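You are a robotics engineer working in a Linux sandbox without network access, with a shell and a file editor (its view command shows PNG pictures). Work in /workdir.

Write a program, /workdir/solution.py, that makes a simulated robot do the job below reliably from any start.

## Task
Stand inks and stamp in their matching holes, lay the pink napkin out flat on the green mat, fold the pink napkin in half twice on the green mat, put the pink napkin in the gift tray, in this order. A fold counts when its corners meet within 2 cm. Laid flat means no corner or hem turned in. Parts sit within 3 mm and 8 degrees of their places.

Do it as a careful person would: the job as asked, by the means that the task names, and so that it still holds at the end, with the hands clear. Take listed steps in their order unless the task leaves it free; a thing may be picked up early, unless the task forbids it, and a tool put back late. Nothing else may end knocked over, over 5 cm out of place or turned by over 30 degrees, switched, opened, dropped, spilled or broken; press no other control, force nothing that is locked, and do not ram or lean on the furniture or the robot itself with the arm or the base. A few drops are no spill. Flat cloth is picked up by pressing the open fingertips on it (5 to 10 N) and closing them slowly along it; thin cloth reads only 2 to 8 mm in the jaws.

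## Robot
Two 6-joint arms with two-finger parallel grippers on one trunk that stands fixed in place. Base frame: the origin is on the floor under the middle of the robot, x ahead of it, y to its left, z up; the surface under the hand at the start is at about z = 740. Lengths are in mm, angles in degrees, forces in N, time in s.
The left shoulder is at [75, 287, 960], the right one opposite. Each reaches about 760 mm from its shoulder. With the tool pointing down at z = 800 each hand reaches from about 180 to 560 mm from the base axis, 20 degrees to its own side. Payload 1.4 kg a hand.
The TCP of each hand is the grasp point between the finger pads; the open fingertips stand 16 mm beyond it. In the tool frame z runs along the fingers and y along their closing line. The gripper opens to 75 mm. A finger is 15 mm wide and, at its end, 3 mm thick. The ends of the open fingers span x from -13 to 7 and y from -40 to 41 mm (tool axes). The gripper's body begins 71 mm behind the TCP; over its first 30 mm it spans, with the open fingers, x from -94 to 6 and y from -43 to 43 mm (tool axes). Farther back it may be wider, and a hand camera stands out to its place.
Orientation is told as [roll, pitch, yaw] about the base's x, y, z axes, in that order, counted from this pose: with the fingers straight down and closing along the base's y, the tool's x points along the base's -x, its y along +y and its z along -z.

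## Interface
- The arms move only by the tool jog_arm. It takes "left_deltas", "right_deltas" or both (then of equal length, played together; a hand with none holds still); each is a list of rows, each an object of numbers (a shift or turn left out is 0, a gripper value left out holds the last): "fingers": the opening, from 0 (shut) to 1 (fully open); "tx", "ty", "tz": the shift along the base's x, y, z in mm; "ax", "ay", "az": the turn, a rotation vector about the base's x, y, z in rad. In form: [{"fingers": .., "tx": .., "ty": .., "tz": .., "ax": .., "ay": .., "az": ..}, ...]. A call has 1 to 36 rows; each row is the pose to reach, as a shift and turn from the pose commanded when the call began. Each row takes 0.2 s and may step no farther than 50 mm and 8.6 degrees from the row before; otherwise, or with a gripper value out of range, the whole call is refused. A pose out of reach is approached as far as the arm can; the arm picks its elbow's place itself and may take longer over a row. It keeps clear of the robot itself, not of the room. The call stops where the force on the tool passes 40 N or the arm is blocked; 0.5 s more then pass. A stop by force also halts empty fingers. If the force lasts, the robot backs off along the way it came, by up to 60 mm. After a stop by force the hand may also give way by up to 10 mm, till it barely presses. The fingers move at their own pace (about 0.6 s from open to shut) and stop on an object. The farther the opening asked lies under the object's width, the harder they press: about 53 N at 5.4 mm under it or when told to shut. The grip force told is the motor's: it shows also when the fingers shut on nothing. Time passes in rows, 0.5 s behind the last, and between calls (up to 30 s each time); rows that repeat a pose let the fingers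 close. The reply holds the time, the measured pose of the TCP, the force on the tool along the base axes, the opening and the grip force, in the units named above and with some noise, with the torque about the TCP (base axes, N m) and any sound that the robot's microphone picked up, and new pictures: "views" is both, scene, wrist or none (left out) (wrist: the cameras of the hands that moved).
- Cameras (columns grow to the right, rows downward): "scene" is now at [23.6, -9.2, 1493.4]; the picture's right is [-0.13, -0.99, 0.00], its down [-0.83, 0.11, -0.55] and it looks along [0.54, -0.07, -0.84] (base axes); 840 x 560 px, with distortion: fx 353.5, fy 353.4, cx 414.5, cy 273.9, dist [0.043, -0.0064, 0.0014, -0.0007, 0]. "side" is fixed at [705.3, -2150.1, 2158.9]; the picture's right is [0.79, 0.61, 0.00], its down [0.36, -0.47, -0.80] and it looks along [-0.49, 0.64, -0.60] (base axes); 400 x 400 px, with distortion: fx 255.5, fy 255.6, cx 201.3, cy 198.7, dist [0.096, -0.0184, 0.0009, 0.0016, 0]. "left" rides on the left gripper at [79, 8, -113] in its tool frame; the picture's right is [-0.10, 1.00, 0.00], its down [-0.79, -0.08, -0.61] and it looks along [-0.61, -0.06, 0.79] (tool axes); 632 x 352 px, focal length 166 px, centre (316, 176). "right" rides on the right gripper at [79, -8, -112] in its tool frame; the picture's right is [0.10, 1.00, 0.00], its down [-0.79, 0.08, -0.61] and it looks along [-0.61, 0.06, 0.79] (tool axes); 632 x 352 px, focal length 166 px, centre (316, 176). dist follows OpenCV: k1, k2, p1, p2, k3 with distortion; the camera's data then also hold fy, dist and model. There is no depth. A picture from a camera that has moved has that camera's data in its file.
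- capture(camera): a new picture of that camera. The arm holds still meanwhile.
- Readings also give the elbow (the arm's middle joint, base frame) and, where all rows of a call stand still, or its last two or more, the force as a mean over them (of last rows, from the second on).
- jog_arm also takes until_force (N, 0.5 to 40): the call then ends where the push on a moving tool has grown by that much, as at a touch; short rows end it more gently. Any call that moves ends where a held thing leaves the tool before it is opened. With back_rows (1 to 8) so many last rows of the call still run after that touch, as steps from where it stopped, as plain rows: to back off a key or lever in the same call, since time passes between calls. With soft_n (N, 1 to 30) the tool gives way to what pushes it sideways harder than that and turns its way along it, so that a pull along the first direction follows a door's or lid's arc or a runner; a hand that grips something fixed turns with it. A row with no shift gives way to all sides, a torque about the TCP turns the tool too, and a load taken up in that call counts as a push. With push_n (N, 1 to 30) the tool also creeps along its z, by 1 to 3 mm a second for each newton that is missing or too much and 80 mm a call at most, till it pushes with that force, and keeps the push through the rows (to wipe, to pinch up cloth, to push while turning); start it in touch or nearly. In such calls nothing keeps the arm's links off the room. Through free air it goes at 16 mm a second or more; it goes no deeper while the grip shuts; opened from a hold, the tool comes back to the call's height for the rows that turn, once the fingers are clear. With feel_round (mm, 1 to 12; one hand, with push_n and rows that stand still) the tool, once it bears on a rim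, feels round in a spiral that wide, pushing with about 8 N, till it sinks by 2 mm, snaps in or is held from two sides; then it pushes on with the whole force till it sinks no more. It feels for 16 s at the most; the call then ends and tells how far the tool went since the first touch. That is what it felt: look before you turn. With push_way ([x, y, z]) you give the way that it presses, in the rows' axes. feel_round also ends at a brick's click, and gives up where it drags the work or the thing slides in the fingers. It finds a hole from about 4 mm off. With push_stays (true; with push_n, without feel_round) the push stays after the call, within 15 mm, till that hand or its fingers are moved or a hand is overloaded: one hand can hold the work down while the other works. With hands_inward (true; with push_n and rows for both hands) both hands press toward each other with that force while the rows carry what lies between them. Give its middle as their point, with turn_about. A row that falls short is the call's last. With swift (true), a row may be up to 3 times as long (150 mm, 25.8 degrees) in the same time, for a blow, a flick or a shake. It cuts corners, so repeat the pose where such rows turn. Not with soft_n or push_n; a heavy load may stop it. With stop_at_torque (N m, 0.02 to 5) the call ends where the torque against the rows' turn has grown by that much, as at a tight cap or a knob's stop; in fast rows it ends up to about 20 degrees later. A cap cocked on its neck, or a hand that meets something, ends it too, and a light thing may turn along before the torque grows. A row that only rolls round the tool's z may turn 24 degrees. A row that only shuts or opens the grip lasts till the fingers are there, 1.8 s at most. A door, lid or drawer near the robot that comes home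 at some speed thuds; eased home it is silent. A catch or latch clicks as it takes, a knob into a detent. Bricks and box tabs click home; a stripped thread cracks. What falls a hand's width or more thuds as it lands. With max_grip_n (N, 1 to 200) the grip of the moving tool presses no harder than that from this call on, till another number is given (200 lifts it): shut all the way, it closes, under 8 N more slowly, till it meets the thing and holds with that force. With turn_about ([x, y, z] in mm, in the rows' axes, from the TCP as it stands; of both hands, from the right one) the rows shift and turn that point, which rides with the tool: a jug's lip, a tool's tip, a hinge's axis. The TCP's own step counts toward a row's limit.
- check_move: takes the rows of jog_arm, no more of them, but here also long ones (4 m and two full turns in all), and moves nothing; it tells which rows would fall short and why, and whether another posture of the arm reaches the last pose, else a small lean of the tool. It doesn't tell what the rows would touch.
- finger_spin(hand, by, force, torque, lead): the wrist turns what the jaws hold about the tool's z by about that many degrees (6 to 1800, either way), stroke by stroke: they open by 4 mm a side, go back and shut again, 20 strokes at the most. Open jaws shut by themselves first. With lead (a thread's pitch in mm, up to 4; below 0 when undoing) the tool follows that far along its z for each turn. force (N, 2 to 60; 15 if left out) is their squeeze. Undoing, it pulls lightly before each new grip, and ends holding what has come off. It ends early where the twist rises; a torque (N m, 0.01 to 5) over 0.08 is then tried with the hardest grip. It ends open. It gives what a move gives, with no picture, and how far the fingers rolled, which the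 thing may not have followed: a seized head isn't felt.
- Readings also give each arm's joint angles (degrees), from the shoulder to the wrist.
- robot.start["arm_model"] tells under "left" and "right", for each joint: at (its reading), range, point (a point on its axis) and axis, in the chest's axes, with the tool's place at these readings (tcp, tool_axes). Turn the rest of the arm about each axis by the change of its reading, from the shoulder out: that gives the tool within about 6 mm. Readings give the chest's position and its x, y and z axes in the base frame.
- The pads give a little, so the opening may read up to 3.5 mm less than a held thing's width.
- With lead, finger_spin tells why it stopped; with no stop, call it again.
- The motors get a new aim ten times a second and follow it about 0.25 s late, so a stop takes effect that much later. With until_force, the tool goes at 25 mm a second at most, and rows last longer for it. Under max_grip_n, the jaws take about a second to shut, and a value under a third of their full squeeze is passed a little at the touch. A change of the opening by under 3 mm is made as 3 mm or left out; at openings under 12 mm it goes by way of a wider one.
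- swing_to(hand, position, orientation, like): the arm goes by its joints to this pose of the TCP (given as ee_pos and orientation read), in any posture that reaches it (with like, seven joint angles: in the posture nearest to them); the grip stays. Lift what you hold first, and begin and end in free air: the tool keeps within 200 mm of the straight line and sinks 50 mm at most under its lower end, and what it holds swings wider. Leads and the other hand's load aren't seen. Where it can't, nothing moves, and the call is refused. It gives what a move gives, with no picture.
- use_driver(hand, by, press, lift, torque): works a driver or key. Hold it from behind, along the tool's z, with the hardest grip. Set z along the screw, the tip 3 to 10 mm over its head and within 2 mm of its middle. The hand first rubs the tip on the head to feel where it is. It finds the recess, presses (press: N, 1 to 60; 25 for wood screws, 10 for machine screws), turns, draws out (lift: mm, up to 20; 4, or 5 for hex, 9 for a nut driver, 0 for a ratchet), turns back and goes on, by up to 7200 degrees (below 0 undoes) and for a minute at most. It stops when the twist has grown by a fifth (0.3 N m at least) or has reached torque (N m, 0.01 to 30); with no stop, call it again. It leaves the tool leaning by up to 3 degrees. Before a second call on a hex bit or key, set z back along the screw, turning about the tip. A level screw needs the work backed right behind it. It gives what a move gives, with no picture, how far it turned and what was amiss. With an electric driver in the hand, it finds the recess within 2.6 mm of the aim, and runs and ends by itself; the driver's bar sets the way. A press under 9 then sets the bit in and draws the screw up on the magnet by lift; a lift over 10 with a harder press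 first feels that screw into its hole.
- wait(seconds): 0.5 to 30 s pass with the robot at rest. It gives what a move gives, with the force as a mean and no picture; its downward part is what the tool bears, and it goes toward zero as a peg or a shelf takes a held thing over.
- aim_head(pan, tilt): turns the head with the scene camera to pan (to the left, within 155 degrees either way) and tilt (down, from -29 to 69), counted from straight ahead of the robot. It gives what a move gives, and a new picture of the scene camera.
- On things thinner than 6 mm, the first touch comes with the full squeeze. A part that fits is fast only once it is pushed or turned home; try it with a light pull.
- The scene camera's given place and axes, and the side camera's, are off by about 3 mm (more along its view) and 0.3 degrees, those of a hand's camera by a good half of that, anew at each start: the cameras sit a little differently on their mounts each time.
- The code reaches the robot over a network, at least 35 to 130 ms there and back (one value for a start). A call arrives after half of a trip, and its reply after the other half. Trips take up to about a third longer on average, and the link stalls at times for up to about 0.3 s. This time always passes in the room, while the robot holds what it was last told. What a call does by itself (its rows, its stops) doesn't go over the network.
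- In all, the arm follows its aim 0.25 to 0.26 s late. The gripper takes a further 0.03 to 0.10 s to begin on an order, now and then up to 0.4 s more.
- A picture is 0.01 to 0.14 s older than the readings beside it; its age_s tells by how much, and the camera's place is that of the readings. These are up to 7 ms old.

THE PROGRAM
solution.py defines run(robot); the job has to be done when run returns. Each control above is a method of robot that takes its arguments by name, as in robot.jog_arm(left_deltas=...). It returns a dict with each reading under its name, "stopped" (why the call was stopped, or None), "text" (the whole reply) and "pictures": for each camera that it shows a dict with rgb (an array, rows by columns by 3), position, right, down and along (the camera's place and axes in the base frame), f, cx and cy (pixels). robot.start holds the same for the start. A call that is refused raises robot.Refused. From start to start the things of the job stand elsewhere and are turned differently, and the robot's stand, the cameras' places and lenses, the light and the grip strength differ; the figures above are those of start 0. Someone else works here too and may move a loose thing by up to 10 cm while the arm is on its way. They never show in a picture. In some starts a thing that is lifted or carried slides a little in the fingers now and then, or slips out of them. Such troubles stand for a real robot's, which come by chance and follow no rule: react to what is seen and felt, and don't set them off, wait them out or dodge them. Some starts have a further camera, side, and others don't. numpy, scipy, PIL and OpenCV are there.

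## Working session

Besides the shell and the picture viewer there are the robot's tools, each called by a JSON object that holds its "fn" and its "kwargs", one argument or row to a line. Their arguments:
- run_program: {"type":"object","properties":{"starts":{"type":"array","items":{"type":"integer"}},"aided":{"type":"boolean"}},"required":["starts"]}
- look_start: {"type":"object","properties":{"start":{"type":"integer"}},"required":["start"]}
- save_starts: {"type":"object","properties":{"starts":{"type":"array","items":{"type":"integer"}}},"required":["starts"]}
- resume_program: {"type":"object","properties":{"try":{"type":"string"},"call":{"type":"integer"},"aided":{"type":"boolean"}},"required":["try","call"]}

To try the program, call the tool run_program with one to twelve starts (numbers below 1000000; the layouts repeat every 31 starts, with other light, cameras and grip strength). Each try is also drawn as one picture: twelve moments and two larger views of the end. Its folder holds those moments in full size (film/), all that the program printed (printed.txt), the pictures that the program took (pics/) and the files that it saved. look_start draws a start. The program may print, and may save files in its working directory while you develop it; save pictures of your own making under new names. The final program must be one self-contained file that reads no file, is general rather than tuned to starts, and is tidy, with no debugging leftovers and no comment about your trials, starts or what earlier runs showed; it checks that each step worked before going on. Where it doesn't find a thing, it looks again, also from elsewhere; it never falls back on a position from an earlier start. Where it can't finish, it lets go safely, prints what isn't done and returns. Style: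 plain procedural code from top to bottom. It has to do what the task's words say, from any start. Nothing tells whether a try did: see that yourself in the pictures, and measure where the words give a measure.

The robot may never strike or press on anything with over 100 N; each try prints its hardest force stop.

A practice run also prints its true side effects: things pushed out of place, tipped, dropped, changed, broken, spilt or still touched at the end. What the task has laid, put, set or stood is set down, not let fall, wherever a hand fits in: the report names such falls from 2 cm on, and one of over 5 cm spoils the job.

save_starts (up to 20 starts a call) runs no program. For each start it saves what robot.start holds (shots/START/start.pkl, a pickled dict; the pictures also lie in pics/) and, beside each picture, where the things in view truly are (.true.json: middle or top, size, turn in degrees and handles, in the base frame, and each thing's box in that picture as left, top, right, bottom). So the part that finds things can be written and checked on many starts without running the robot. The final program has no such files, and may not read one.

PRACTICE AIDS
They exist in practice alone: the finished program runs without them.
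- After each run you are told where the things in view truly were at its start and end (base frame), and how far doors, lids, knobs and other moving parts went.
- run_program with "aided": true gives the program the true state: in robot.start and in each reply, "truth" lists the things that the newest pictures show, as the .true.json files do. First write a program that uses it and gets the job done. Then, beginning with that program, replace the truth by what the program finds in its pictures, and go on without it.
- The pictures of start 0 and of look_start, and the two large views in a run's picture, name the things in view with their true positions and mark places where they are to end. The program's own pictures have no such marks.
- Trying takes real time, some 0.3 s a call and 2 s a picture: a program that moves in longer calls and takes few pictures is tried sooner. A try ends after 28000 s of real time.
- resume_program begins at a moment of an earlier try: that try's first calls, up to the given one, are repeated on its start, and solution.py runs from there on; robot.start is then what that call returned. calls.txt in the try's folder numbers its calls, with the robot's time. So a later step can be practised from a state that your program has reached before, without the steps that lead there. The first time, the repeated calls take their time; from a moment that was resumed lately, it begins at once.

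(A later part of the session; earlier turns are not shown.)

```bash
cd /workdir; cat dev/p4_cloth.py
```

```text
# ---------------------------------------------------------------- seeing the napkin

NAPKIN = 312.0
CLOTH_Z = 744.0
SHUT_HAND = hand_points(10)


def resampled(line, spacing=2.0):
    closed = np.vstack([line, line[:1]])
    run = np.r_[0, np.cumsum(np.linalg.norm(np.diff(closed, axis=0), axis=1))]
    return np.stack([np.interp(np.arange(0, run[-1], spacing), run, closed[:, k]) for k in (0, 1)], 1)


def napkin_outline(pic, mat, z=CLOTH_Z):
    """The napkin's outline at a height, anticlockwise with a point every 2 mm, or None."""
    low = mat[:2] + [-300, -640]
    cells = low + 2.0 * np.moveaxis(np.indices((350, 600)), 0, -1)
    pixels = project(pic, np.dstack([cells, np.full(cells.shape[:2], z)]))
    mask = ((sample(likeness(pic, 'pink'), pixels) > 0.5) & in_picture(pic, pixels)).astype(np.uint8)
    mask = cv2.morphologyEx(cv2.morphologyEx(mask, cv2.MORPH_CLOSE, square(3)), cv2.MORPH_OPEN, square(3))
    line = max(cv2.findContours(mask, cv2.RETR_EXTERNAL, cv2.CHAIN_APPROX_NONE)[0], key=cv2.contourArea, default=None)
    if line is None or cv2.contourArea(line) < 1000:
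        return None
    line = low + 2.0 * line[:, 0, ::-1]
    line = resampled(gaussian_filter1d(line, 1.5, axis=0, mode='wrap')[::1 if area(line) > 0 else -1])
    outward = unit(np.roll(line, -2, 0) - np.roll(line, 2, 0))[:, ::-1] * [1, -1]
    offsets = np.arange(-7, 7.1, 1.0)
    scans = line[:, None] + outward[:, None] * offsets[:, None]
    colours = sample(smooth(pic, 0.7) / pic['white'], project(pic, np.dstack([scans, np.full(scans.shape[:2], z)])))
    pinkness = colours @ [1, -2, 1]
    fall = pinkness[:, :-4] - pinkness[:, 4:]
    weights = np.maximum(fall - 0.6 * fall.max(1, keepdims=True), 0) + 1e-9
    shifts = gaussian_filter1d(weights @ offsets[2:-2] / weights.sum(1), 1.5, mode='wrap')
    return resampled(line + outward * shifts[:, None])


def area(line):
    return cv2.contourArea(np.float32(line), True)


def depth_in(line, points):
    """How far points lie inside an outline."""
    line = np.float32(line[::2])
    return np.array([cv2.pointPolygonTest(line, (float(x), float(y)), True) for x, y in points[:, :2]])


def corner_at(line, index):
    """The corner near a point of the outline: its tip, its angle, its two edges' ways and how far they run straight."""
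    line = np.roll(line, -index, 0)
    ways, middles, runs = [], [], []
    for edge in (line, line[::-1]):
        middle = edge[4:22].mean(0)
        way = np.linalg.svd(edge[4:22] - middle)[2][0]
        way *= np.sign(way @ (middle - line[0]))
        run = 22
        while run < min(170, len(edge) // 2):
            chord = unit(edge[run] - edge[4])
            if np.abs((edge[4:run] - edge[4]) @ [chord[1], -chord[0]]).max() > 4:
                break
            run += 1
        ways, middles, runs = ways + [way], middles + [middle], runs + [2.0 * run]
    angle = (heading(ways[1]) - heading(ways[0])) % 360
    tip = line[0]
    if 50 < angle < 130:
        tip = middles[0] + ways[0] * np.linalg.solve(np.c_[ways[0], -ways[1]], middles[1] - middles[0])[0]
    return {'tip': tip, 'angle': angle, 'ways': ways, 'runs': runs, 'blunt': np.linalg.norm(line - tip, axis=1).min(),
            'index': index}


def corners_of(line):
    """All corners that stick out of the outline."""
    ahead, behind = unit(np.roll(line, -12, 0) - line), unit(line - np.roll(line, 12, 0))
    turn = np.degrees(np.arctan2(behind[:, 0] * ahead[:, 1] - behind[:, 1] * ahead[:, 0], (ahead * behind).sum(1)))
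    peaks = np.flatnonzero((turn == maximum_filter1d(turn, 21, mode='wrap')) & (turn > min(35, turn.max() - 1)))
    return [corner_at(line, index) for index in peaks]


def doubt(corner):
    """How unlike a flat corner of the napkin a corner of its outline is."""
    return abs(corner['angle'] - 90) + 3 * max(corner['blunt'] - 3, 0) + sum(max(90 - run, 0) for run in corner['runs']) / 4


def edge_doubt(line, first, second):
    """How unlike an edge of the napkin the outline is from one of its corners to another."""
    stretch = np.roll(line, -first['index'], 0)[:(second['index'] - first['index']) % len(line)]
    chord, surplus = second['tip'] - first['tip'], 2.0 * len(stretch) - 305
    bulge = np.ptp((stretch - first['tip']) @ unit([chord[1], -chord[0]]))
    return (doubt(first) + doubt(second) + bulge) / 2 + max(surplus, -0.3 * surplus) + max(np.linalg.norm(chord) - 315, 0)


def four_corners(line):
    """Where the four straight sides that fit an outline meet, anticlockwise from the far right."""
    box = cv2.boxPoints(cv2.minAreaRect(np.float32(line))).astype(float)
    box = box[np.argsort([(heading(corner - box.mean(0)) + 90) % 360 for corner in box])]
    sides = []
    for start, end in zip(box, np.roll(box, -1, 0)):
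        along, inward = to_frame(np.r_[start, np.radians(heading(end - start))], line).T
        size, breadth = np.linalg.norm(end - start), inward.max()
        near = line[(np.abs(along - size / 2) < 0.38 * size) & (inward < breadth / 4)]
        sides.append(cv2.fitLine(np.float32(near if len(near) > 5 else [start, end]), cv2.DIST_HUBER, 2, 0.01, 0.01).reshape(2, 2))
    return np.array([b + v * np.linalg.solve(np.c_[u, -v], b - a)[1] for (u, a), (v, b) in zip(np.roll(sides, 1, 0), sides)])


def frame_of(corners):
    ahead = unit(corners[0] + corners[1] - corners[2] - corners[3])
    left = unit(corners[1] + corners[2] - corners[0] - corners[3])
    return np.r_[corners.mean(0), np.radians(heading(ahead + [left[1], -left[0]]))]


def roughness(line):
    """By how many mm the worst corner, hem or side of an outline falls short of the flat napkin's."""
    corners = four_corners(line)
    dent = depth_in(resampled(corners), line).max()
    blunt = np.linalg.norm(line[:, None] - corners, axis=2).min(0).max()
    notch = depth_in(resampled(cv2.convexHull(np.float32(line))[:, 0]), line).max()
    short = NAPKIN - np.linalg.norm(corners - np.roll(corners, 1, 0), axis=1).min()
    return max(dent, 0.7 * blunt, notch, 0.7 * short, NAPKIN - area(line) / NAPKIN)


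def look_at_napkin(S, sides=tuple(SIDES), z=CLOTH_Z):
    """Takes these hands out of the way and gives the napkin's outline."""
    withdraw(S, sides)
    pic = head_picture(S)
    line = napkin_outline(pic, S['mat'], z)
    keep(S, dict(pic, line=line), S.get('tag', ''))  #DEV
    naplog(S.get('tag', ''))  #DEV
    if line is None:
        raise Trouble('the napkin is not in view')
    return line


# ---------------------------------------------------------------- handling the napkin

def stance(S, side, xy, yaw, opening):
    """The cost and the lean with which a hand that faces yaw can press its fingertips on the table at a point."""
    points, best = hand_points(opening), (np.inf, None)
    for lean in sorted(range(-15, 55, 3), key=lambda lean: abs(lean - 4)):
        cost = abs(lean - 4) / 3
        if cost < best[0]:
            low, high = (tips_at(at(xy, MAT_Z + z), tool(yaw, lean)) for z in (-14, 60))
            spare = min(margin(S, side, *low), margin(S, side, *high))
            if spare > 3:
                gap = min(room(S, side, low, points), room(S, side, high, points))
                best = min(best, (cost + 0.6 * max(12 - spare, 0) + max(8 - gap, 0) + 20 * max(-gap, 0), lean),
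                           key=lambda entry: entry[0])
    return best


def bite_near(S, side, line, target, yaw=None, opening=34.0, inset=13.0):
    """The best (cost, point, yaw, lean) for pinching near a target with both fingertips on the napkin."""
    yaw = heading(target - arm_base(side)) if yaw is None else yaw
    spots = target + grid(np.arange(-57, 58, 3), np.arange(-57, 58, 3))
    spots = spots[depth_in(line, spots) > inset]
    best = (np.inf, None, None, None)
    for turn in sorted(range(-90, 91, 15), key=abs):
        if abs(turn) / 10 < best[0]:
            half = toward(yaw + turn + 90) * opening / 2
            good = spots[np.minimum(depth_in(line, spots + half), depth_in(line, spots - half)) > inset]
            if len(good):
                spot = good[np.linalg.norm(good - target, axis=1).argmin()]
                effort, lean = stance(S, side, spot, yaw + turn, opening)
                cost = effort + abs(turn) / 10 + max(np.linalg.norm(spot - target) - 36, 0) / 2
                best = min(best, (cost, spot, yaw + turn, lean), key=lambda entry: entry[0])
    return best


def crowding(S, poses):
    gap = apart(S, poses)
    return max(15 - gap, 0) / 2 + 5 * max(3 - gap, 0)


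def abreast(first, second):
    """The frame that has these points on its y axis, the first one to the left, and half their distance."""
    return np.r_[(first + second) / 2, np.radians(wrap(heading(first - second) - 90))], np.linalg.norm(first - second) / 2


def pressing(S, side, pose, force):
    """The pose to aim at so that the fingertips press straight down with a force where this pose puts them."""
    q = joints_for(S, side, *pose)
    heights = [p[2] + TIP * R[2, 2] for p, R in (forward(side, q + change) for change in 1e-3 * np.eye(7, 6))]
    return true_pose(side, S['model'][side], q - force * (np.array(heights[:6]) - heights[6]) / STIFFNESS)


def over(bites, height):
    """The poses that have the fingertips at a height over the mat at each (point, yaw, lean[, roll])."""
    return {side: tips_at(at(xy, MAT_Z + height), tool(*angles)) for side, (xy, *angles) in bites.items()}


def come_down(S, bites, opening, height=10.0):
    """Brings the open fingertips to just above the cloth, two hands from their own sides.  False if they did not get there."""
    for side, (p, R) in over(bites, 70).items():
        if np.linalg.norm(p - S['aim'][side][0]) > 70:
            near = len(bites) == 2 and apart(S, over(bites, 70)) < 90
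            if not travel(S, side, (p + near * np.array([-25, 80 * SIDES[side], 0]), R), fingers={side: opening}):
                return False
    way = {side: [over(bites, z)[side] for z in (55, 35)] for side in bites}
    if not (move(S, way, hold=1, fingers=dict.fromkeys(bites, opening)) and move(S, over(bites, height), step=15, hold=1)):
        return False
    settle(S, bites, 2, 3)
    return True


def press(S, bites, force):
    return move(S, {side: [pose, pressing(S, side, pose, force)] for side, pose in over(bites, 0).items()}, step=10, hold=2)


def press_at(S, bites, force):
    """Presses the open fingertips on the cloth, and sets them down anew where they have come to stand amiss."""
    aims = dict(bites)
    for count in range(4):
        while not press(S, aims, force) and force > 12:
            force *= 0.85
        misses = {side: tips(S, side) - xy for side, (xy, *_) in bites.items()}
        amiss = [side for side in bites if (np.abs(to_frame(np.r_[0, 0, np.radians(bites[side][1])], misses[side])) > [4.5, 2.2]).any()]
        S['misses'] = (S['misses'] if count else []) + [[to_frame(np.r_[0, 0, np.radians(bites[side][1])], misses[side]).round().astype(int).tolist() for side in bites]]  #DEV
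        if not amiss or count == 3:
            return
        move(S, over(aims, 9), step=10, hold=1)
        aims.update({side: (aims[side][0] - 0.7 * misses[side], *aims[side][1:]) for side in amiss})
        move(S, over(aims, 9), hold=1)


def pinch_once(S, bites, opening, force):
    if not come_down(S, bites, opening):
        return
    press_at(S, bites, force)
    for _ in range(10):
        rows = round(max(width(S, side) for side in bites) / 5) + 1
        steps = {side: np.linspace(width(S, side), 0, rows + 1)[1:] for side in bites}
        if grip(S, {side: np.where(step < 4, 0, step) for side, step in steps.items()}, rows=rows):
            break
        press(S, bites, force)
    move(S, {side: [pose, over(bites, 28)[side]] for side, pose in over(bites, 4).items()}, step=12, hold=1)
    say('pinch', opening, force, [(side[0], np.r_[tuple(b)].round().astype(int).tolist()) for side, b in bites.items()], S['misses'], [width(S, side) for side in bites])  #DEV


def pinch(S, bites, opening, force, middle=None):
    """Presses the open fingertips on the cloth at each (point, yaw, lean), shuts them and lifts a little.

    A hand that comes up empty tries again wider and harder, and a little nearer to the middle if that is given.
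    """
    pinch_once(S, bites, opening, force)
    again = {side: (xy if middle is None else xy + 9 * unit(middle - xy), *angles)
             for side, (xy, *angles) in bites.items() if not holds_cloth(S, side)}
    if again:
        pinch_once(S, again, min(opening + 10, 74), force + 4)
    return all(holds_cloth(S, side) for side in bites)


def holds_cloth(S, side):
    return 0.9 < width(S, side) < 22


def tips(S, side):
    p, R = hand(S, side)
    return (p + TIP * R[:, 2])[:2]


def aloft(S, side, xy, z, yaw=None):
    """The pose with the fingertips at a point, or as near to it as the arm reaches."""
    xy = np.array(xy[:2], float)
    while not (found := reaching(S, side, at(xy, z), yaw, np.interp(xy[0], (270, 310), (-8, 2)), 6)):
        xy -= 5 * unit(xy - arm_base(side) - 450 * unit(xy - arm_base(side)))
    return tips_at(at(xy, z), tool(*found))


def frames_round(S, turns):
    return grid(np.arange(230, 720, 5), S['mat'][1] + np.arange(-420, 150, 5), np.radians(turns))


def in_frames(frames, points):
    """The same points laid out in each of many frames."""
    c, s = np.cos(frames[:, 2:]), np.sin(frames[:, 2:])
    u, v = np.array(points, float).T
    return np.dstack([frames[:, :1] + c * u - s * v, frames[:, 1:2] + s * u + c * v])


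def oblong(back, front, half):
    return np.array([(back, -half), (front, -half), (front, half), (back, half)], float)


def frame_costs(S, frames, footprint, reaches, on_mat=0.0, extra=0.0):
    """For each frame, how badly a footprint keeps clear of the tray and these (side, point, limit) are in reach."""
    covered = in_frames(frames, resampled(np.array(footprint, float), 25))
    gaps = off_tray(S, covered)
    cost = extra + 2 * np.maximum(S['mat'][:2] + [-205, -420] - covered, 0).max((1, 2))
    cost += on_mat * np.maximum(np.abs(to_frame(S['mat'], in_frames(frames, footprint))) - MAT_SIZE / 2 + 25, 0).max(1).sum(1)
    cost += 0.3 * np.maximum(25 - gaps.min(1), 0) ** 2 + 40 * (gaps < 1).sum(1)
    for side, point, limit in reaches:
        point = in_frames(frames, [point])[:, 0]
        far = np.linalg.norm(point - arm_base(side), axis=1)
        cost += np.maximum(far - limit, 0) ** 2 / 100 + np.maximum(260 - far, 0) + np.maximum(265 - point[:, 0], 0)
    return cost


def best_frame(S, frames, *wishes):
    return frames[frame_costs(S, frames, *wishes).argmin()]


def lift(S, goals, length):
    """Takes the hands that hold the napkin up to these poses; two hands turn about their middle."""
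    def spread_of(poses):
        spots = np.array([p + TIP * R[:, 2] for p, R in poses])[:, :2]
        return spots.mean(0), spots - spots.mean(0)

    starts = [S['aim'][side] for side in goals]
    least = min(np.linalg.norm(spread_of(poses)[1][0]) for poses in (starts, goals.values()))
< truncated lines 310-317 >
... paths.items()}, step=32, hold=1)


def lay(S, frame, length, holds, slack=0.0):
    """Lifts the held napkin clear and lays it down so that it trails from the frame's origin along its x.

    holds gives each hand's (y in the frame, yaw).  Two hands part by up to slack more, till the napkin is taut.
    """
    def point(side, ahead):
        return from_frame(frame, [ahead, holds[side][0] + np.sign(holds[side][0]) * wider], 0)[:2]

    def stage(ahead, z):
        return {side: aloft(S, side, point(side, ahead), z, yaw) for side, (_, yaw) in holds.items()}

    top, run, wider = MAT_Z + length + 12, length + 90, 0.0
    while run > length and not all(point(side, run)[0] > max(250, S['mat'][0] - 200)
                                   and reaching(S, side, at(point(side, run), top), yaw, 2, 6)
                                   for side, (_, yaw) in holds.items()):
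        run -= 5
    middle = 0.55 * run
    if not lift(S, stage(middle, top + 20), length):
        return False
    settle(S, holds, 4, 1)
    for _ in range(int(slack / 8)):
        wider += 8
        move(S, stage(middle, top + 20), hold=1)
        settle(S, holds, 4, 1)
        lack = abs(holds['left'][0]) + wider - abreast(tips(S, 'left'), tips(S, 'right'))[1]
        if lack > 7:
            wider -= lack + 5
            break
    move(S, stage(run, top), step=26, hold=3)
    naplog('up run %d wider %d' % (run, wider))  #DEV
    late = 0.6 * (run - length)
    stages = [stage(late + (run - late) * share, MAT_Z + 24 + (top - MAT_Z - 24) * share) for share in (0.8, 0.6, 0.4, 0.2, 0)]
    return (move(S, {side: [poses[side] for poses in stages + [stage(0, MAT_Z + 16)]] for side in holds}, step=26, hold=1)
            and all(holds_cloth(S, side) for side in holds))


def release(S, sides=tuple(SIDES), opening=40.0, height=6.0):
    """Lets go of the napkin on the table.  What still hangs from a hand is first brought down over the mat."""
    def heights(z):
        return {side: (at(S['aim'][side][0], z - TIP * S['aim'][side][1][2, 2]), S['aim'][side][1]) for side in sides}

    empty = [side for side in sides if width(S, side) > 22]
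    withdraw(S, empty)
    sides = [side for side in sides if side not in empty]
    if any(hand(S, side)[0][2] > MAT_Z + 75 for side in sides):
        spots = {side: S['mat'][:2] + [-30, -80 + 100 * SIDES[side] * (len(sides) - 1)] for side in sides}
        move(S, {side: [aloft(S, side, spot, z) for z in (max(S['aim'][side][0][2], 900), 800)] for side, spot in spots.items()}, step=28)
    if sides:
        move(S, heights(MAT_Z + height), step=14, hold=1)
        grip(S, dict.fromkeys(sides, opening))
        move(S, heights(MAT_Z + 70), step=22)


# ---------------------------------------------------------------- laying the napkin out flat

def flat_place(S, way):
    """The frame for the flat napkin, toward the mat's far (1) or near (-1) edge."""
    frames = grid([S['mat'][0] + 24 * way], S['mat'][1] + np.arange(-130, 60, 4), np.radians([-6, -3, 0, 3, 6]))
    return best_frame(S, frames, oblong(-157, 157, 157), [(side, (0, 135 * sign), 450) for side, sign in SIDES.items()],
                      4.0, 200 * np.abs(frames[:, 2]))


def lay_out(S, way, half, twists, slack):
    """Lays the napkin from both hands on the mat, trailing away from the robot (way 1) or toward it, and lets go."""
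    place = flat_place(S, -way)
    origin = from_frame(place, [way * (14 - NAPKIN / 2), 0], 0)
    frame = np.r_[np.clip(origin[0], 270, 660), origin[1], place[2] + np.radians(90 - 90 * way)]
    holds = {side: (sign * way * half, np.degrees(place[2]) + twists[side]) for side, sign in SIDES.items()}
    say('lay out', way, frame, round(half), twists, slack)  #DEV
    if lay(S, frame, NAPKIN - 14, holds, slack):
        S['let go at'] = [tips(S, side) for side in SIDES]
        half = abreast(*S['let go at'])[1]

        def poses(out, z, force=0):
            spots = {side: from_frame(frame, [0, sign * way * (half + out)], 0) for side, sign in SIDES.items()}
            return {side: pressing(S, side, aloft(S, side, spots[side], MAT_Z + z, holds[side][1]), force) for side in SIDES}

        move(S, poses(-4, 0, 2), step=8, hold=1)
        move(S, poses(20, 0, 2), step=4.4, fingers=dict.fromkeys(SIDES, np.linspace(0, 38, 7)[1:]), hold=2)
        move(S, poses(20, 60), step=20)


def trail_from_corner(S, line, loose):
    """Lays the napkin along its diagonal from a corner in the right hand.  Gives the outline, or None."""
    options = [(doubt(corner) / 2, corner['tip']) for corner in corners_of(line)] + [(-30, tip) for tip in loose]
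    for count in range(2):
        bites = [(cost + 15 * S['dice'].random(), bite_near(S, 'right', line, target))
                 for cost, target in sorted(options, key=lambda option: option[0])[:5]]
        cost, (effort, *bite) = min(bites, key=lambda entry: entry[0] + entry[1][0])
        frame = best_frame(S, frames_round(S, np.arange(40, 101, 10)), [(0, 0), (260, -130), (430, 0), (260, 150)],
                           [('right', (0, 0), 350), ('right', (490, 0), 590), ('left', (270, -60), 500)])
        if not (effort < np.inf and pinch(S, {'right': bite}, 34, 6, line.mean(0)) and lay(S, frame, 400, {'right': (0, None)})):
            return None
        S['tag'] = 'kite'  #DEV
        line = look_at_napkin(S, ['left'])
        far = np.linalg.norm(line - tips(S, 'right'), axis=1)
        say('kite', frame, far.max())  #DEV
        if far.max() > 330 or count:
            return line
        release(S)
        options = [(0, line[far.argmax()])]


def open_out(S, line, loose):
    """Trails the napkin from one corner, takes what looks like the next one in the left hand, and lays it from both."""
    line = trail_from_corner(S, line, loose)
    if line is None or not holds_cloth(S, 'right'):
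        return
    held, options = tips(S, 'right'), []
    axis = np.r_[held, np.radians(heading(line[np.linalg.norm(line - held, axis=1).argmax()] - held))]
    for corner in corners_of(line):
        ahead, aside = to_frame(axis, line[corner['index']])
        if ahead > 100 and abs(aside) > 25:
            cost, *bite = bite_near(S, 'left', line, corner['tip'])
            if cost < np.inf:
                cost += max(crowding(S, {'left': over({'left': bite}, z)['left'], 'right': S['aim']['right']}) for z in (0, 70))
                cost += abs(np.hypot(ahead, aside) - 285) / 2 + doubt(corner) / 4 - min(abs(aside), 100) / 4
                options.append((cost, bite))
            say('shoulder', line[corner['index']], round(ahead), round(aside), round(corner['angle']), round(min(cost, 999)))  #DEV
    cost, bite = min(options, key=lambda option: option[0], default=(np.inf, None))
    if cost < 100 and pinch(S, {'left': bite}, 34, 6, line.mean(0)):
        half = np.clip(abreast(tips(S, 'left'), held)[1] - 10, 95, 125)
        lay_out(S, -1, half, dict.fromkeys(SIDES, 0), 70)


def edge_bites(S, line, most):
    """Bites for both hands at the two corners that are likeliest to be neighbours, or None if that costs too much."""
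    pairs, best = [], (most, None)
    for first, second in itertools.permutations(corners_of(line), 2):
        ends = [first['tip'], second['tip']]
        if np.linalg.norm(ends[0] - ends[1]) > 225:
            again = all(any(np.linalg.norm(end - spot) < 80 for spot in S['let go at']) for end in ends)
            pairs.append((edge_doubt(line, first, second) + 22 * again + 8 * S['dice'].random(), ends))
    for cost, ends in sorted(pairs, key=lambda pair: pair[0]):
        for corners in (ends, ends[::-1]):
            yaw = np.degrees(abreast(*corners)[0][2])
            if abs(yaw) < 105 and cost + abs(yaw) / 8 < best[0]:
                found = {side: bite_near(S, side, line, corner, yaw) for side, corner in zip(SIDES, corners)}
                total = cost + abs(yaw) / 8 + found['left'][0] + found['right'][0]
                if total < best[0]:
                    bites = {side: found[side][1:] for side in SIDES}
                    best = min(best, (total + max(crowding(S, over(bites, z)) for z in (0, 70)), bites), key=lambda entry: entry[0])
    say('edge', round(best[0]), [round(pair[0]) for pair in sorted(pairs, key=lambda pair: pair[0])[:4]], best[1] and [(int(np.linalg.norm(corners_true(S) - b[0], axis=1).argmin()), round(np.linalg.norm(corners_true(S) - b[0], axis=1).min())) for b in best[1].values()])  #DEV
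    return best[1]


def spread(S, line, opened, way=1):
    """Takes the napkin by two corners and lays it out on the mat, turned over if way is -1.  False if none are found."""
    bites = edge_bites(S, line, 200 if opened else 95)
    if bites and pinch(S, bites, 34, 8, line.mean(0)):
        start, half = abreast(tips(S, 'left'), tips(S, 'right'))
        twists = {side: wrap(bites[side][1] - np.degrees(start[2])) for side in SIDES}
        taut = opened and half > 115
        lay_out(S, way * np.sign(to_frame(start, line.mean(0))[0]), half if taut else max(half - 8, 95), twists, 0 if taut else 50)
    return bool(bites)


def lift_off(S):
    poses = {side: hand(S, side) for side in SIDES}
    move(S, {side: [(p + UP * 3, R), (p + UP * 50, R)] for side, (p, R) in poses.items()}, step=18)


def pull_smooth(S, line):
    """Presses on the two leading corners and slides the napkin along the mat, which draws it smooth."""
    corners = four_corners(line)
    now = frame_of(corners)
    way = 1 if now[0] < S['mat'][0] else -1
    goal = flat_place(S, way)
    bites, ends = {}, {}
    for side, sign in SIDES.items():
        spot = to_frame(now, corners[{(1, -1): 0, (1, 1): 1, (-1, 1): 2, (-1, -1): 3}[way, sign]]) - [way * 30, sign * 38]
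        start, end = from_frame(now, spot, 0)[:2], from_frame(goal, spot + [0, sign * 8], 0)[:2]
        options = []
        for yaw in -sign * np.array([0, 25, 50, 75]):
            (cost, lean), (later, leaned) = stance(S, side, start, yaw, 24), stance(S, side, end, yaw, 24)
            options.append((cost + later + abs(yaw) / 10, yaw, lean, leaned))
        cost, yaw, lean, leaned = min(options, key=lambda option: option[0])
        if cost > 100:
            return False
        bites[side], ends[side] = (start, yaw, lean), (end, yaw, leaned)
    say('pull', way, now, goal, bites)  #DEV
    if come_down(S, bites, 24) and press(S, bites, 4):
        move(S, {side: pressing(S, side, pose, 4) for side, pose in over(ends, 0).items()}, step=8, hold=2)
        say('pulled', [np.r_[tips(S, side) - ends[side][0], S['reply'][side + '_force'][2]] for side in SIDES])  #DEV
    lift_off(S)
    return True


def turned_in(S, line):
    """The start and end of a stroke that turns out the corner or hem where the outline falls shortest of a square."""
    def errors(frame):
        outside = np.abs(to_frame(frame, line[::3])).max(1) - NAPKIN / 2 - 2
        return np.r_[softened(outside, 3), 0.5 * np.maximum(outside - 3, 0)]

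    guess = frame_of(four_corners(line)) + np.r_[S['dice'].normal(0, 8, 2), 0]
    frame = least_squares(errors, guess, x_scale=[1, 1, 0.01]).x
    rim = from_frame(frame, resampled(oblong(-158, 158, 158), 4), 0)[:, :2]
    target = rim[depth_in(line, rim).argmin()]
    gap = target - line[np.linalg.norm(line - target, axis=1).argmin()]
    way = unit(unit(gap) + unit(target - frame[:2]))
    return target - way * (2 * np.linalg.norm(gap) + 12), target + way * 25


def stroke(S, line):
    """Holds the napkin down with one hand while the shut fingers of the other stroke out what is turned in on top."""
    start, end = turned_in(S, line)
    way, best = heading(end - start), (80,)
    behind = start - np.outer(np.arange(110, 400, 30), toward(way))
    for side, other in (('left', 'right'), ('right', 'left')):
        slants = [(way + turn, lean, -np.sign(turn) * tilt) for turn, lean, tilt in grid([-90, 90], range(-12, 49, 6), range(-10, 31, 10))]
        slants = [(sum(strain(S, side, tips_at(at(xy, MAT_Z), tool(*slant)), SHUT_HAND) for xy in (start, end))
                   + slant[2] * np.sign(slant[0] - way) / 3 + abs(slant[1]) / 4, slant) for slant in slants]
        for spot in behind[depth_in(line, behind) > 20]:
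            yaw = heading(spot - arm_base(other))
            effort, lean = stance(S, other, spot, yaw, 10)
            effort += np.linalg.norm(spot - start) / 30
            for cost, slant in sorted(slants)[:12]:
                if cost + effort < best[0]:
                    bites = {side: (start, *slant), other: (spot, yaw, lean)}
                    cost += effort + 2 * max(crowding(S, over(bites, z)) for z in (0, 70))
                    best = min(best, (cost, side, other, bites), key=lambda entry: entry[0])
    say('stroke', start, end, best, 'depth', depth_in(line, corners_true(S)).round())  #DEV
    if len(best) > 1:
        _, side, other, bites = best
        first, last = [pressing(S, side, tips_at(at(xy, MAT_Z + 2), tool(*bites[side][1:])), 2) for xy in (start, end)]
        if come_down(S, bites, 0) and press(S, {other: bites[other]}, 10) and move(S, {side: first}, step=8, hold=2):
            move(S, {side: last}, step=8, hold=2)
        lift_off(S)


def lay_flat(S, loose=()):
    """Works on the napkin till it lies flat on the mat.  Gives its outline and the plan for the first fold.

    loose lists places where the napkin's own corners are known to lie.
    """
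    done = []
    for count in range(70):
        line = look_at_napkin(S)
        fill = area(line) / NAPKIN ** 2
        rough = roughness(line) if fill > 0.8 else np.inf
        pulls = len(list(itertools.takewhile('pull'.__eq__, done[::-1])))
        say('RESULT', S.get('tag'), flat_errors(S), 'area %.3f rough %.1f' % (fill, rough), 'depth', depth_in(line, corners_true(S)).round())  #DEV
        if rough < min(6.5 + pulls + count / 20, 9.5) + max(count - 30, 0) / 5 and off_rim(S['mat'], line).max() < 0:
            plan = plan_first_fold(S, line)
            if plan[0] < 200 + 10 * count:
                return line, plan
        smoothable = rough < 11 and pulls < 3 or rough < 26 and done[-1:] in (['spread'], ['hang'])
        if smoothable and np.linalg.norm(line.mean(0) - flat_place(S, 0)[:2]) < 90 and pull_smooth(S, line):
            done.append('pull')
        elif fill > 0.8 and done.count('spread') > 1 and done[-1] != 'stroke' and done.count('stroke') < 8:
            if done.count('stroke') > 2 * done.count('flip') + 1:
                spread(S, line, True, -1)
                done.append('flip')
            else:
                stroke(S, line)
                done.append('stroke')
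                S['let go at'] = []
        elif fill > 0.45 and done.count('hang') < 3 and done.count('spread') < 10 and spread(S, line, fill > 0.8):
            done.append('spread' if fill > 0.8 else 'hang')
        else:
            open_out(S, line, loose)
            done, loose = [], ()
        S['tag'] = (done or ['open'])[-1]  #DEV
        release(S)
    raise Trouble('the napkin does not come to lie flat')
```

```bash
cd /workdir; cat dev/p5_fold.py dev/p7_main.py
```

```text
# ---------------------------------------------------------------- folding the napkin

# The way of the fingertips in laying the hanging napkin down for each fold, as (distance still to go, height, trail).
FIRST_DESCENT = ((215, 162, 0), (135, 122, 20), (45, 26, 40), (0, 14, 40))
SECOND_DESCENT = ((215, 150, 20), (120, 104, 36), (45, 26, 48), (0, 14, 48))


def carrying(S, side, frame, hold, ahead, height, trail):
    """The best (cost, pose) for a hand in a frame, with its fingers trailing along x by about trail degrees.

    hold is the hand's (y in the frame, yaw in the frame, lean).
    """
    aside, turn, lean = hold
    point, yaw, best = from_frame(frame, [ahead, aside], MAT_Z + height), np.degrees(frame[2]) + turn, (np.inf, None)
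    for roll in sorted(range(-48, 49, 4), key=lambda roll: abs(roll - trail)):
        if abs(roll - trail) / 5 < best[0]:
            pose = tips_at(point, tool(yaw, lean, -np.sign(turn) * roll))
            cost = min(strain(S, side, pose, SHUT_HAND), 300 - margin(S, side, *pose)) + abs(roll - trail) / 5
            best = min(best, (cost, pose), key=lambda entry: entry[0])
    return best


def plan_fold(S, start, choices, opening, frames, costs, descent):
    """The cheapest (cost, frame, holds) for pinching in the start frame and laying down in one of these frames.

    choices lists the (cost, holds) to choose from.
    """
    points, options, best = hand_points(opening), [], (np.inf, None, None)
    for cost, holds in choices:
        poses = [{side: tips_at(from_frame(start, [0, aside], MAT_Z + z), tool(np.degrees(start[2]) + turn, lean))
                  for side, (aside, turn, lean) in holds.items()} for z in (-6, 50)]
        options.append((cost + sum(max(strain(S, side, pair[side], points) for pair in poses) for side in SIDES)
                        + crowding(S, poses[0]), holds))
    for effort, holds in sorted(options, key=lambda option: option[0])[:6]:
        for cost, frame in zip(costs + effort, frames):
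            for stage in descent[::3]:
                if cost < best[0]:
                    found = {side: carrying(S, side, frame, hold, *stage) for side, hold in holds.items()}
                    cost += found['left'][0] + found['right'][0] + crowding(S, {side: found[side][1] for side in SIDES})
            best = min(best, (cost, frame, holds), key=lambda entry: entry[0])
    return best


def likeliest(S, frames, footprint, extra, count=24):
    """Those of these frames, and their costs, in which a footprint lies best on the mat and clear of the tray."""
    costs = frame_costs(S, frames, footprint, [], 1.0, extra)
    return frames[np.argsort(costs)[:count]], np.sort(costs)[:count]


def plan_first_fold(S, line):
    """The (cost, frame, holds, start frame) for lifting the flat napkin by its left and right edge, and laying it aslant."""
    corners = four_corners(line)
    start, half = abreast((corners[1] + corners[2]) / 2, (corners[0] + corners[3]) / 2)
    frames = grid(S['mat'][0] + np.arange(-155, 51, 15), S['mat'][1] + np.arange(-75, 181, 15), np.radians([-40, -45, -50]))
    far = np.linalg.norm(in_frames(frames, [(60, 0)])[:, 0] - arm_base('right'), axis=1)
    frames, costs = likeliest(S, frames, oblong(12, 108, 126), np.abs(frames[:, 1] - 60) / 15 + 3 * np.maximum(far - 505, 0), 90)
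    choices = [((left + right) / 3, {'left': (half - 20, -80, left), 'right': (20 - half, 90, right)})
               for left, right in grid(range(1, 20, 6), range(1, 20, 6))]
    return *plan_fold(S, start, choices, 44, frames, costs, FIRST_DESCENT), start


def plan_second_fold(S, line):
    """The same for lifting the doubled napkin by its long edges, and laying it toward the robot."""
    corners = four_corners(line)
    first = np.linalg.norm(corners - np.roll(corners, 1, 0), axis=1).argmax()
    middles = ((corners + np.roll(corners, 1, 0)) / 2)[[first, first - 2]]
    start, half = abreast(*sorted(middles, key=lambda middle: -middle[1]))
    frames = grid(np.arange(340, 461, 20), S['mat'][1] + np.arange(-120, 121, 20), np.radians([-20, -10, 0, 10]))
    frames, costs = likeliest(S, frames, oblong(-30, 130, 78), np.abs(frames - [380, -30, -0.35]) @ [0.1, 0.1, 15], 40)
    choices = [((left + right) / 4 + (90 - turn) / 3, {'left': (half - 20, -90, left), 'right': (20 - half, turn, right)})
               for left, right, turn in grid(range(16, 41, 4), range(4, 33, 4), (90, 84, 78))]
    return *plan_fold(S, start, choices, 70, frames, costs, SECOND_DESCENT), start


def napkin_end(pic, spot, yaw, way):
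    """How far the napkin reaches to the left (way 1) or right (-1) of a hand at a spot, in that hand's picture."""
    reach = np.arange(80, 186)
    points = from_frame(np.r_[spot, np.radians(yaw)], grid(range(-8, 9, 4), way * reach), CLOTH_Z + 1)
    pinkness = (sample(smooth(pic, 0.7) / pic['white'], project(pic, points)) @ [1, -2, 1]).reshape(-1, len(reach)).mean(0)
    fall = pinkness[:-4] - pinkness[4:]
    weights = np.maximum(fall - 0.6 * fall.max(), 0) + 1e-9
    return weights @ reach[2:-2] / weights.sum()


def centred(S, bites, opening):
    """The bites, moved to just midway between the napkin's ends as each hand's own camera sees them."""
    result = dict(bites)
    if come_down(S, bites, opening, 20):
        for side, (spot, yaw, lean) in bites.items():
            pic = hand_picture(S, side)
            left, right = napkin_end(pic, spot, yaw, 1), napkin_end(pic, spot, yaw, -1)
            keep(S, pic, 'centre'); say('centred', side, round(left, 1), round(right, 1))  #DEV
            if abs(left + right - NAPKIN - 6) < 22 and abs(left - right) < 20:
                result[side] = spot + toward(yaw + 90) * (left - right) / 2, yaw, lean
    return result


def fold(S, plan, opening, force, descent, widen):
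    """Pinches the napkin at both ends of its middle line, lifts it so that it hangs doubled, and lays it down."""
    _, frame, holds, start = plan
    bites = {side: (from_frame(start, [0, aside], 0)[:2], np.degrees(start[2]) + turn, lean) for side, (aside, turn, lean) in holds.items()}
    def log(t, f): say(t, to_frame(f, corners(S)).T.round().astype(int).tolist(), (nap()[:, 2] - 742).astype(int), [width(S, side) for side in SIDES])  #DEV
    say('fold', round(plan[0]), start * [1, 1, 57.3], frame * [1, 1, 57.3], {s: np.round(h).tolist() for s, h in holds.items()}); log('before', start); S['last'] = frame  #DEV
    if not pinch(S, centred(S, bites, opening), opening, force):
        return
    log('pinched', start)  #DEV
    holds = {side: (aside + np.sign(aside) * widen, turn, lean) for side, (aside, turn, lean) in holds.items()}

    def sweep(stages, **options):
        paths = {side: [carrying(S, side, where, hold, *stage)[1] for where, stage in stages] for side, hold in holds.items()}
        return move(S, paths, **options) and all(holds_cloth(S, side) for side in SIDES)

    ahead, height, trail = descent[0]
    top = np.r_[from_frame(frame, [ahead, 0], 0)[:2], frame[2]]
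    way = [(start + (top - start) * share, (0, height + 8 * (1 - share), trail * share)) for share in np.linspace(0, 1, 5)]
    if not (sweep([(start, (0, height / 2, 0)), way[0]], step=24) and sweep(way[1:], step=26, turn=5, hold=3)):
        return
    settle(S, SIDES, 4, 1)
    log('hanging', frame); keep(S, head_picture(S), 'hang')  #DEV
    if sweep([(frame, np.add(a, np.subtract(b, a) * share)) for a, b in zip(descent, descent[1:]) for share in (0.5, 1)], step=26, hold=2):
        log('laid', frame)  #DEV
        S['let go at'] = [tips(S, side) for side in SIDES]
        grip(S, dict.fromkeys(SIDES, 22))
        sweep([(frame, (-opening / 2 - 4, 16, descent[-1][2]))], step=10)


def misfit(line, length, breadth):
    """By how many mm an outline differs from an oblong of this size."""
    sides = sorted(cv2.minAreaRect(np.float32(line))[1])
    return max(abs(sides[0] - breadth), abs(sides[1] - length), abs(area(line) - length * breadth) / length)


def look_at_fold(S):
    release(S, opening=26, height=14)
    line = look_at_napkin(S, z=CLOTH_Z + 2)
    judged(S, line); checkpoint(S, '%s_%d' % (S['tag'], DEV['calls']))  #DEV
    return line


def fold_twice(S):
    """Lays the napkin flat and folds it twice, beginning anew if a fold turns out badly.  Gives the packet's outline."""
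    loose = []
    for _ in range(8):
        line, plan = lay_flat(S, loose)
        checkpoint(S, 'flat%d' % DEV['calls']); S['tag'] = 'fold1'  #DEV
        fold(S, plan, 44, 7, FIRST_DESCENT, 6)
        line, loose = look_at_fold(S), []
        if misfit(line, 316, 158) < 14: closeups(S, line)  #DEV
        for _ in range(2):
            if misfit(line, 316, 158) < 14 and (plan := plan_second_fold(S, line))[0] < 300:
                S['tag'] = 'fold2'  #DEV
                fold(S, plan, 70, 10, SECOND_DESCENT, 2)
                line = look_at_fold(S)
                loose = [from_frame(plan[1], [135, -75], 0)[:2]] if misfit(line, 158, 156) < 30 else []
        if loose: closeups(S, line)  #DEV
        if gaps().max() > 21: continue  #DEV
        if loose and misfit(line, 158, 156) < 16:
            return line
    raise Trouble('the folds do not come out neatly')


# ---------------------------------------------------------------- the job

def pack_napkin(S, undone):
    """Folds the napkin and puts it in the tray, and carries the tray back to where it stood."""
    for _ in range(3):
        make_room(S)
        line = fold_twice(S)
        checkpoint(S, 'twice%d' % DEV['calls'])  #DEV
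        undone[:] = STEPS[3:]
        if put_in_tray(S, line):
            checkpoint(S, 'in')  #DEV
            break
        undone[:] = STEPS[1:]
        take_out(S)
    else:
        raise Trouble('the napkin does not come to lie neatly in the tray')
    undone[:] = STEPS[4:]
    if not move_tray(S, S['tray home'], 16, loaded=True):
        raise Trouble('the tray cannot be carried back')
    S['tag'] = 'home'  #DEV
    line = look_at_napkin(S, z=CLOTH_Z + 4)
    judged(S, line)  #DEV
    undone[:] = [] if lies_in_tray(S, line) else STEPS[3:4]


STEPS = ['standing the inks and the stamp in their holes', 'laying the napkin flat', 'folding it twice',
         'putting it in the tray', 'leaving the tray in its place']


def run(robot):
    robot = Wrap(robot)  #DEV
    S = begin(robot)
    undone = list(STEPS)
    try:
        get_ready(S)
        checkpoint(S, 'ready')  #DEV
        stand_parts(S)
        checkpoint(S, 'parts')  #DEV
        undone.pop(0)
        pack_napkin(S, undone)
    except (Trouble, robot.Refused) as trouble:
        print('Trouble:', trouble)
        release(S, [side for side in SIDES if 'mat' in S and holds_cloth(S, side)])
    except Exception: print(traceback.format_exc())  #DEV
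    withdraw(S)
    print('Not done: ' + '; '.join(undone) if undone else 'Done.')
    print(' \n' * 1100)  #DEV
```

```bash
cd /workdir; sed -n 305,320p dev/p4_cloth.py; cat dev/p6_tray.py
```

```text
        spots = np.array([p + TIP * R[:, 2] for p, R in poses])[:, :2]
        return spots.mean(0), spots - spots.mean(0)

    starts = [S['aim'][side] for side in goals]
    least = min(np.linalg.norm(spread_of(poses)[1][0]) for poses in (starts, goals.values()))
    paths = {side: [(p + UP * 50, R)] for side, (p, R) in zip(goals, starts)}
    for share, height in ((0.3, 0.55), (0.65, 0.85)):
        poses = [between(start, goal, share) for start, goal in zip(starts, goals.values())]
        middle, offsets = spread_of(poses)
        for side, (_, R), offset in zip(goals, poses, offsets):
            spot = middle + unit(offset) * max(np.linalg.norm(offset), least)
            paths[side].append(aloft(S, side, spot, MAT_Z + height * length, heading(R[:, 1]) - 90))
    return move(S, {side: path + [goals[side]] for side, path in paths.items()}, step=32, hold=1)


def lay(S, frame, length, holds, slack=0.0):


# ---------------------------------------------------------------- moving the tray, and putting the napkin in it

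# Where the tray can be held: (u, v) on a wall and the wall's way in degrees.
WALL_GRIPS = ([(u, v, way) for u in (-103, 103) for v in (-45, -15, 20, 60, 105) for way in (-90, 90)]
              + [(u, 138, way) for u in (-60, 0, 60) for way in (0, 180)])
WALL_OPENING = 20.0
# The way of the fingertips in towing the packet in, as (distance from the middle of the tray's floor, height).
TOW = ((180, 50), (100, 52), (20, 36), (-50, 20), (-106, 16))


def with_tray(S, frame):
    """The scene as it would be with the tray in another frame."""
    scene = dict(S, tray=frame)
    scene['feet'] = {colour: hole_place(scene, colour) for colour in S['placed']}
    return scene


def on_wall(frame, hold, height):
    """The left hand's pose with its fingertips astride the tray's wall, at a height over the rim."""
    u, v, way, lean = hold
    return tips_at(from_frame(frame, [u, v], RIM_Z + height), tool(np.degrees(frame[2]) + way, lean))


def way_between(start, goal, count):
    return np.linspace(start, np.r_[goal[:2], start[2] + wrap(goal[2] - start[2], 2 * np.pi)], count)


def wall_grip(S, goal, packet=None):
    """The best (cost, hold) for carrying the tray to a frame, with the fingers clear of a packet that lies in it."""
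    points = hand_points(WALL_OPENING)
    points, best = points[points[:, 2] < -20], (np.inf, None)
    scenes = [with_tray(S, frame) for frame in way_between(S['tray'], goal, 3)]
    for u, v, way in WALL_GRIPS:
        bias = np.hypot(u, v + 30) / 6 - 17 + abs(v + 30) / 15
        if packet is not None:
            bias += 3 * max(22 - np.linalg.norm(packet - from_frame(S['tray'], [u, v], 0)[:2], axis=1).min(), 0)
        for lean in sorted(range(-15, 42, 4), key=lambda lean: abs(lean - 5)):
            cost = bias + abs(lean - 5) / 5
            for scene in scenes:
                if cost < best[0]:
                    cost += max(strain(scene, 'left', on_wall(scene['tray'], (u, v, way, lean), z), points) for z in (-16, 40))
            best = min(best, (cost, (u, v, way, lean)), key=lambda entry: entry[0])
    return best


def carry_tray(S, goal, packet=None):
    """Lifts the tray a little by its wall and sets it down in another frame."""
    cost, hold = wall_grip(S, goal, packet)
    say('carry tray', S['tray'] * [1, 1, 57.3], goal * [1, 1, 57.3], cost, hold)  #DEV
    frames = way_between(S['tray'], goal, 6)
    if cost > 150 or not travel(S, 'left', on_wall(frames[0], hold, 15), hold=1, fingers={'left': WALL_OPENING}):
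        return
    settle(S, ['left'], 2, 3)
    move(S, {'left': on_wall(frames[0], hold, -15)}, step=10, hold=1)
    settle(S, ['left'], 2.5, 2)
    if miss(S, 'left')[2] < 6:
        grip(S, {'left': [13, 7, 0, 0]}, rows=4)
        say('wall', width(S, 'left'), miss(S, 'left'))  #DEV
        if (0.9 < width(S, 'left') < 9 and move(S, {'left': on_wall(frames[0], hold, 3)}, step=6, hold=1)
                and move(S, {'left': [on_wall(frame, hold, 3) for frame in frames[1:]]}, step=12, turn=3, hold=2)):
            settle(S, ['left'], 3, 2)
        p, R = S['aim']['left']
        move(S, {'left': (at(p, on_wall(goal, hold, -17)[0][2]), R)}, step=6, hold=2)
    let_go(S, 'left', WALL_OPENING)


def move_tray(S, goal, within=12.0, loaded=False):
    """Brings the tray to a frame and checks that it got there.  loaded: the folded napkin lies in it."""
    for count in range(5):
        pic = look_for_tray(S)
        off = S['tray'] - goal
        say('tray off', off[:2], wrap(np.degrees(off[2])))  #DEV
        if np.linalg.norm(off[:2]) < within and abs(wrap(np.degrees(off[2]))) < within / 2:
            return True
        if count < 4:
            packet = napkin_outline(pic, S['mat'], FLOOR_Z + 10) if loaded else None
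            steps = [frame for frame in way_between(S['tray'], goal, 4)[:0:-1] if wall_grip(S, frame, packet)[0] < 90]
            carry_tray(S, steps[0] if steps else goal, packet)
    return False


def tray_faults(S, frames):
    """By how many mm the tray, in each of these frames, would come too near the wall, the trunk or the table's edge."""
    rim = in_frames(frames, oblong(-TRAY_HALF[0], *TRAY_HALF))
    return np.maximum([rim[..., 1].max(1) - S['mat'][1] - WALL_FROM_MAT + 25, TRUNK_X + 25 - rim[..., 0].min(1),
                       S['mat'][0] - 165 - frames[:, 0]], 0).sum(0)


def make_room(S):
    """Moves the tray to the left where it, or what stands in it, is in the way of the work on the mat."""
    def lack(frames):
        rim = in_frames(frames, oblong(-TRAY_HALF[0], *TRAY_HALF))[..., 1].min(1)
        holes = in_frames(frames, list(HOLES.values()))[..., 1].min(1)
        return np.maximum(max(S['mat'][1] + 200, 130) - rim, max(S['mat'][1] + 230, 230) - holes)

    if lack(S['tray'][None])[0] > 0:
        changes = grid([-40, 0, 40], np.arange(10, 330, 10), np.radians(np.arange(-90, 91, 10)))
        frames = S['tray'] + changes
        costs = 2 * np.maximum(lack(frames) + 25, 0) + 5 * tray_faults(S, frames) + np.abs(changes) @ [0.1, 0.1, 12]
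        move_tray(S, min(frames[np.argsort(costs)[:12]], key=lambda frame: wall_grip(S, frame)[0] // 20), 20)


def closed_corner(line):
    """The frame at the packet's near left corner, where all its layers join; its x runs along the diagonal."""
    corners = four_corners(line)
    middle = corners.mean(0)
    corner = corners[((corners - middle) @ toward(115)).argmax()]
    frame = np.r_[corner, np.radians(heading(middle - corner))]
    return np.r_[from_frame(frame, [to_frame(frame, line)[:, 0].min(), 0], 0)[:2], frame[2]]


def towing(S, frame, ahead, height):
    """The pose of the left hand with its fingertips on a frame's x axis, and closing along it."""
    point, yaw = from_frame(frame, [ahead, 0], MAT_Z + height), wrap(np.degrees(frame[2]) + 110, 180) - 20
    return max((tips_at(point, tool(yaw, lean)) for lean in range(4, 42, 2)), key=lambda pose: min(margin(S, 'left', *pose), 8))


def nip(S, corner, inside):
    """Grips the packet's corner: one finger rests on it, and the other one comes up to that from outside."""
    openings = np.linspace(inside + 10, 0, 7)
    above = [towing(S, corner, inside - openings[0] / 2, height) for height in (50, 15)]
    if not (travel(S, 'left', above[0], hold=1, fingers={'left': openings[0]}) and move(S, {'left': above[1]}, step=15, hold=1)):
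        return False
    settle(S, ['left'], 2, 3)
    a = nap()  #DEV
    poses = [pressing(S, 'left', towing(S, corner, inside - opening / 2, 2), 2.5) for opening in openings]
    move(S, {'left': poses[0]}, step=8, hold=2)
    if not move(S, {'left': poses[1:]}, hold=2, fingers={'left': openings[1:]}):
        grip(S, {'left': 0})
    say('nip', inside, corner * [1, 1, 57.3], width(S, 'left'), to_frame(corner, tips(S, 'left')), gaps().max(), (to_frame(corner, nap()) - to_frame(corner, a)).T.round().tolist())  #DEV
    return move(S, {'left': towing(S, corner, inside - 8, 12)}, step=8, hold=1) and holds_cloth(S, 'left')


def lane(tray, slant):
    """The frame in the middle of the tray's floor whose x runs to one (slant 1) or the other (-1) of its free corners."""
    return np.r_[from_frame(tray, FLOOR_MIDDLE, 0)[:2], tray[2] + np.radians(90 + 45 * slant)]


def dock(S, corner):
    """The frame for the tray that has a free corner just before the packet's corner, and the slant of the lane from there."""
    options = []
    for swerve, slant in grid(np.arange(-40, 21, 4), [-1, 1]):
        way = corner[2] + np.radians(swerve)
        turn = way - np.radians(90 + 45 * slant)
        frame = np.r_[from_frame(np.r_[from_frame(np.r_[corner[:2], way], [-190, 0], 0)[:2], turn], -FLOOR_MIDDLE, 0)[:2], turn]
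        cost = abs(swerve) / 2 + abs(wrap(np.degrees(turn - S['tray'][2]))) / 15 + tray_faults(S, frame[None])[0] / 2
        cost += strain(with_tray(S, frame), 'left', towing(S, lane(frame, slant), *TOW[-1]), hand_points(20))
        options.append((cost, frame, slant, swerve))
    say('dock', [(round(c), (f * [1, 1, 57.3]).round().tolist(), int(w), int(v)) for c, f, w, v in sorted(options, key=lambda o: o[0])[:3]])  #DEV
    options = sorted(options, key=lambda option: option[0])[:5]
    return min(options, key=lambda option: option[0] + min(wall_grip(S, option[1])[0], 60))[1:3]


def put_in_tray(S, line):
    """Brings the tray up to the packet, and tows that by its closed corner over the wall.  True if it lies neatly inside."""
    for inside in (19, 23, 27, 27):
        look_for_tray(S)
        frame, slant = dock(S, closed_corner(line))
        if not move_tray(S, frame, 14):
            raise Trouble('the tray cannot be brought up to the napkin')
        line = look_at_napkin(S, z=CLOTH_Z + 4)
        checkpoint(S, 'staged%d' % DEV['calls'])  #DEV
        S['last'] = lane(S['tray'], slant)  #DEV
        if misfit(line, 158, 156) > 22:
            return False
        if nip(S, closed_corner(line), inside):
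            move(S, {'left': [towing(S, lane(S['tray'], slant), *stage) for stage in TOW]}, step=10, turn=4, hold=2)
        release(S, ['left'], 20, 12)
        S['tag'] = 'tray'  #DEV
        line = look_at_napkin(S, z=CLOTH_Z + 4)
        judged(S, line)  #DEV
        if off_tray(S, line).min() < 1:
            return lies_in_tray(S, line)
    return False


def lies_in_tray(S, line):
    say('in tray', within_floor(S, line).min().round(), misfit(line, 160, 156))  #DEV
    return within_floor(S, line).min() > -12 and misfit(line, 160, 156) < 30


def take_out(S):
    """Lifts a napkin that has come to lie badly off the tray, and lays it on the mat."""
    for _ in range(4):
        look_for_tray(S)
        line = look_at_napkin(S)
        if off_tray(S, line).min() > 0:
            return
        cost, *bite = bite_near(S, 'left', line, line.mean(0) + S['dice'].normal(0, 15, 2))
        frame = best_frame(S, frames_round(S, np.arange(0, 360, 30)), oblong(0, 300, 80), [('left', (0, 0), 500), ('left', (330, 0), 520)])
        if cost < np.inf and pinch(S, {'left': bite}, 34, 6):
            lay(S, frame, 330, {'left': (0, None)})
        release(S)
```

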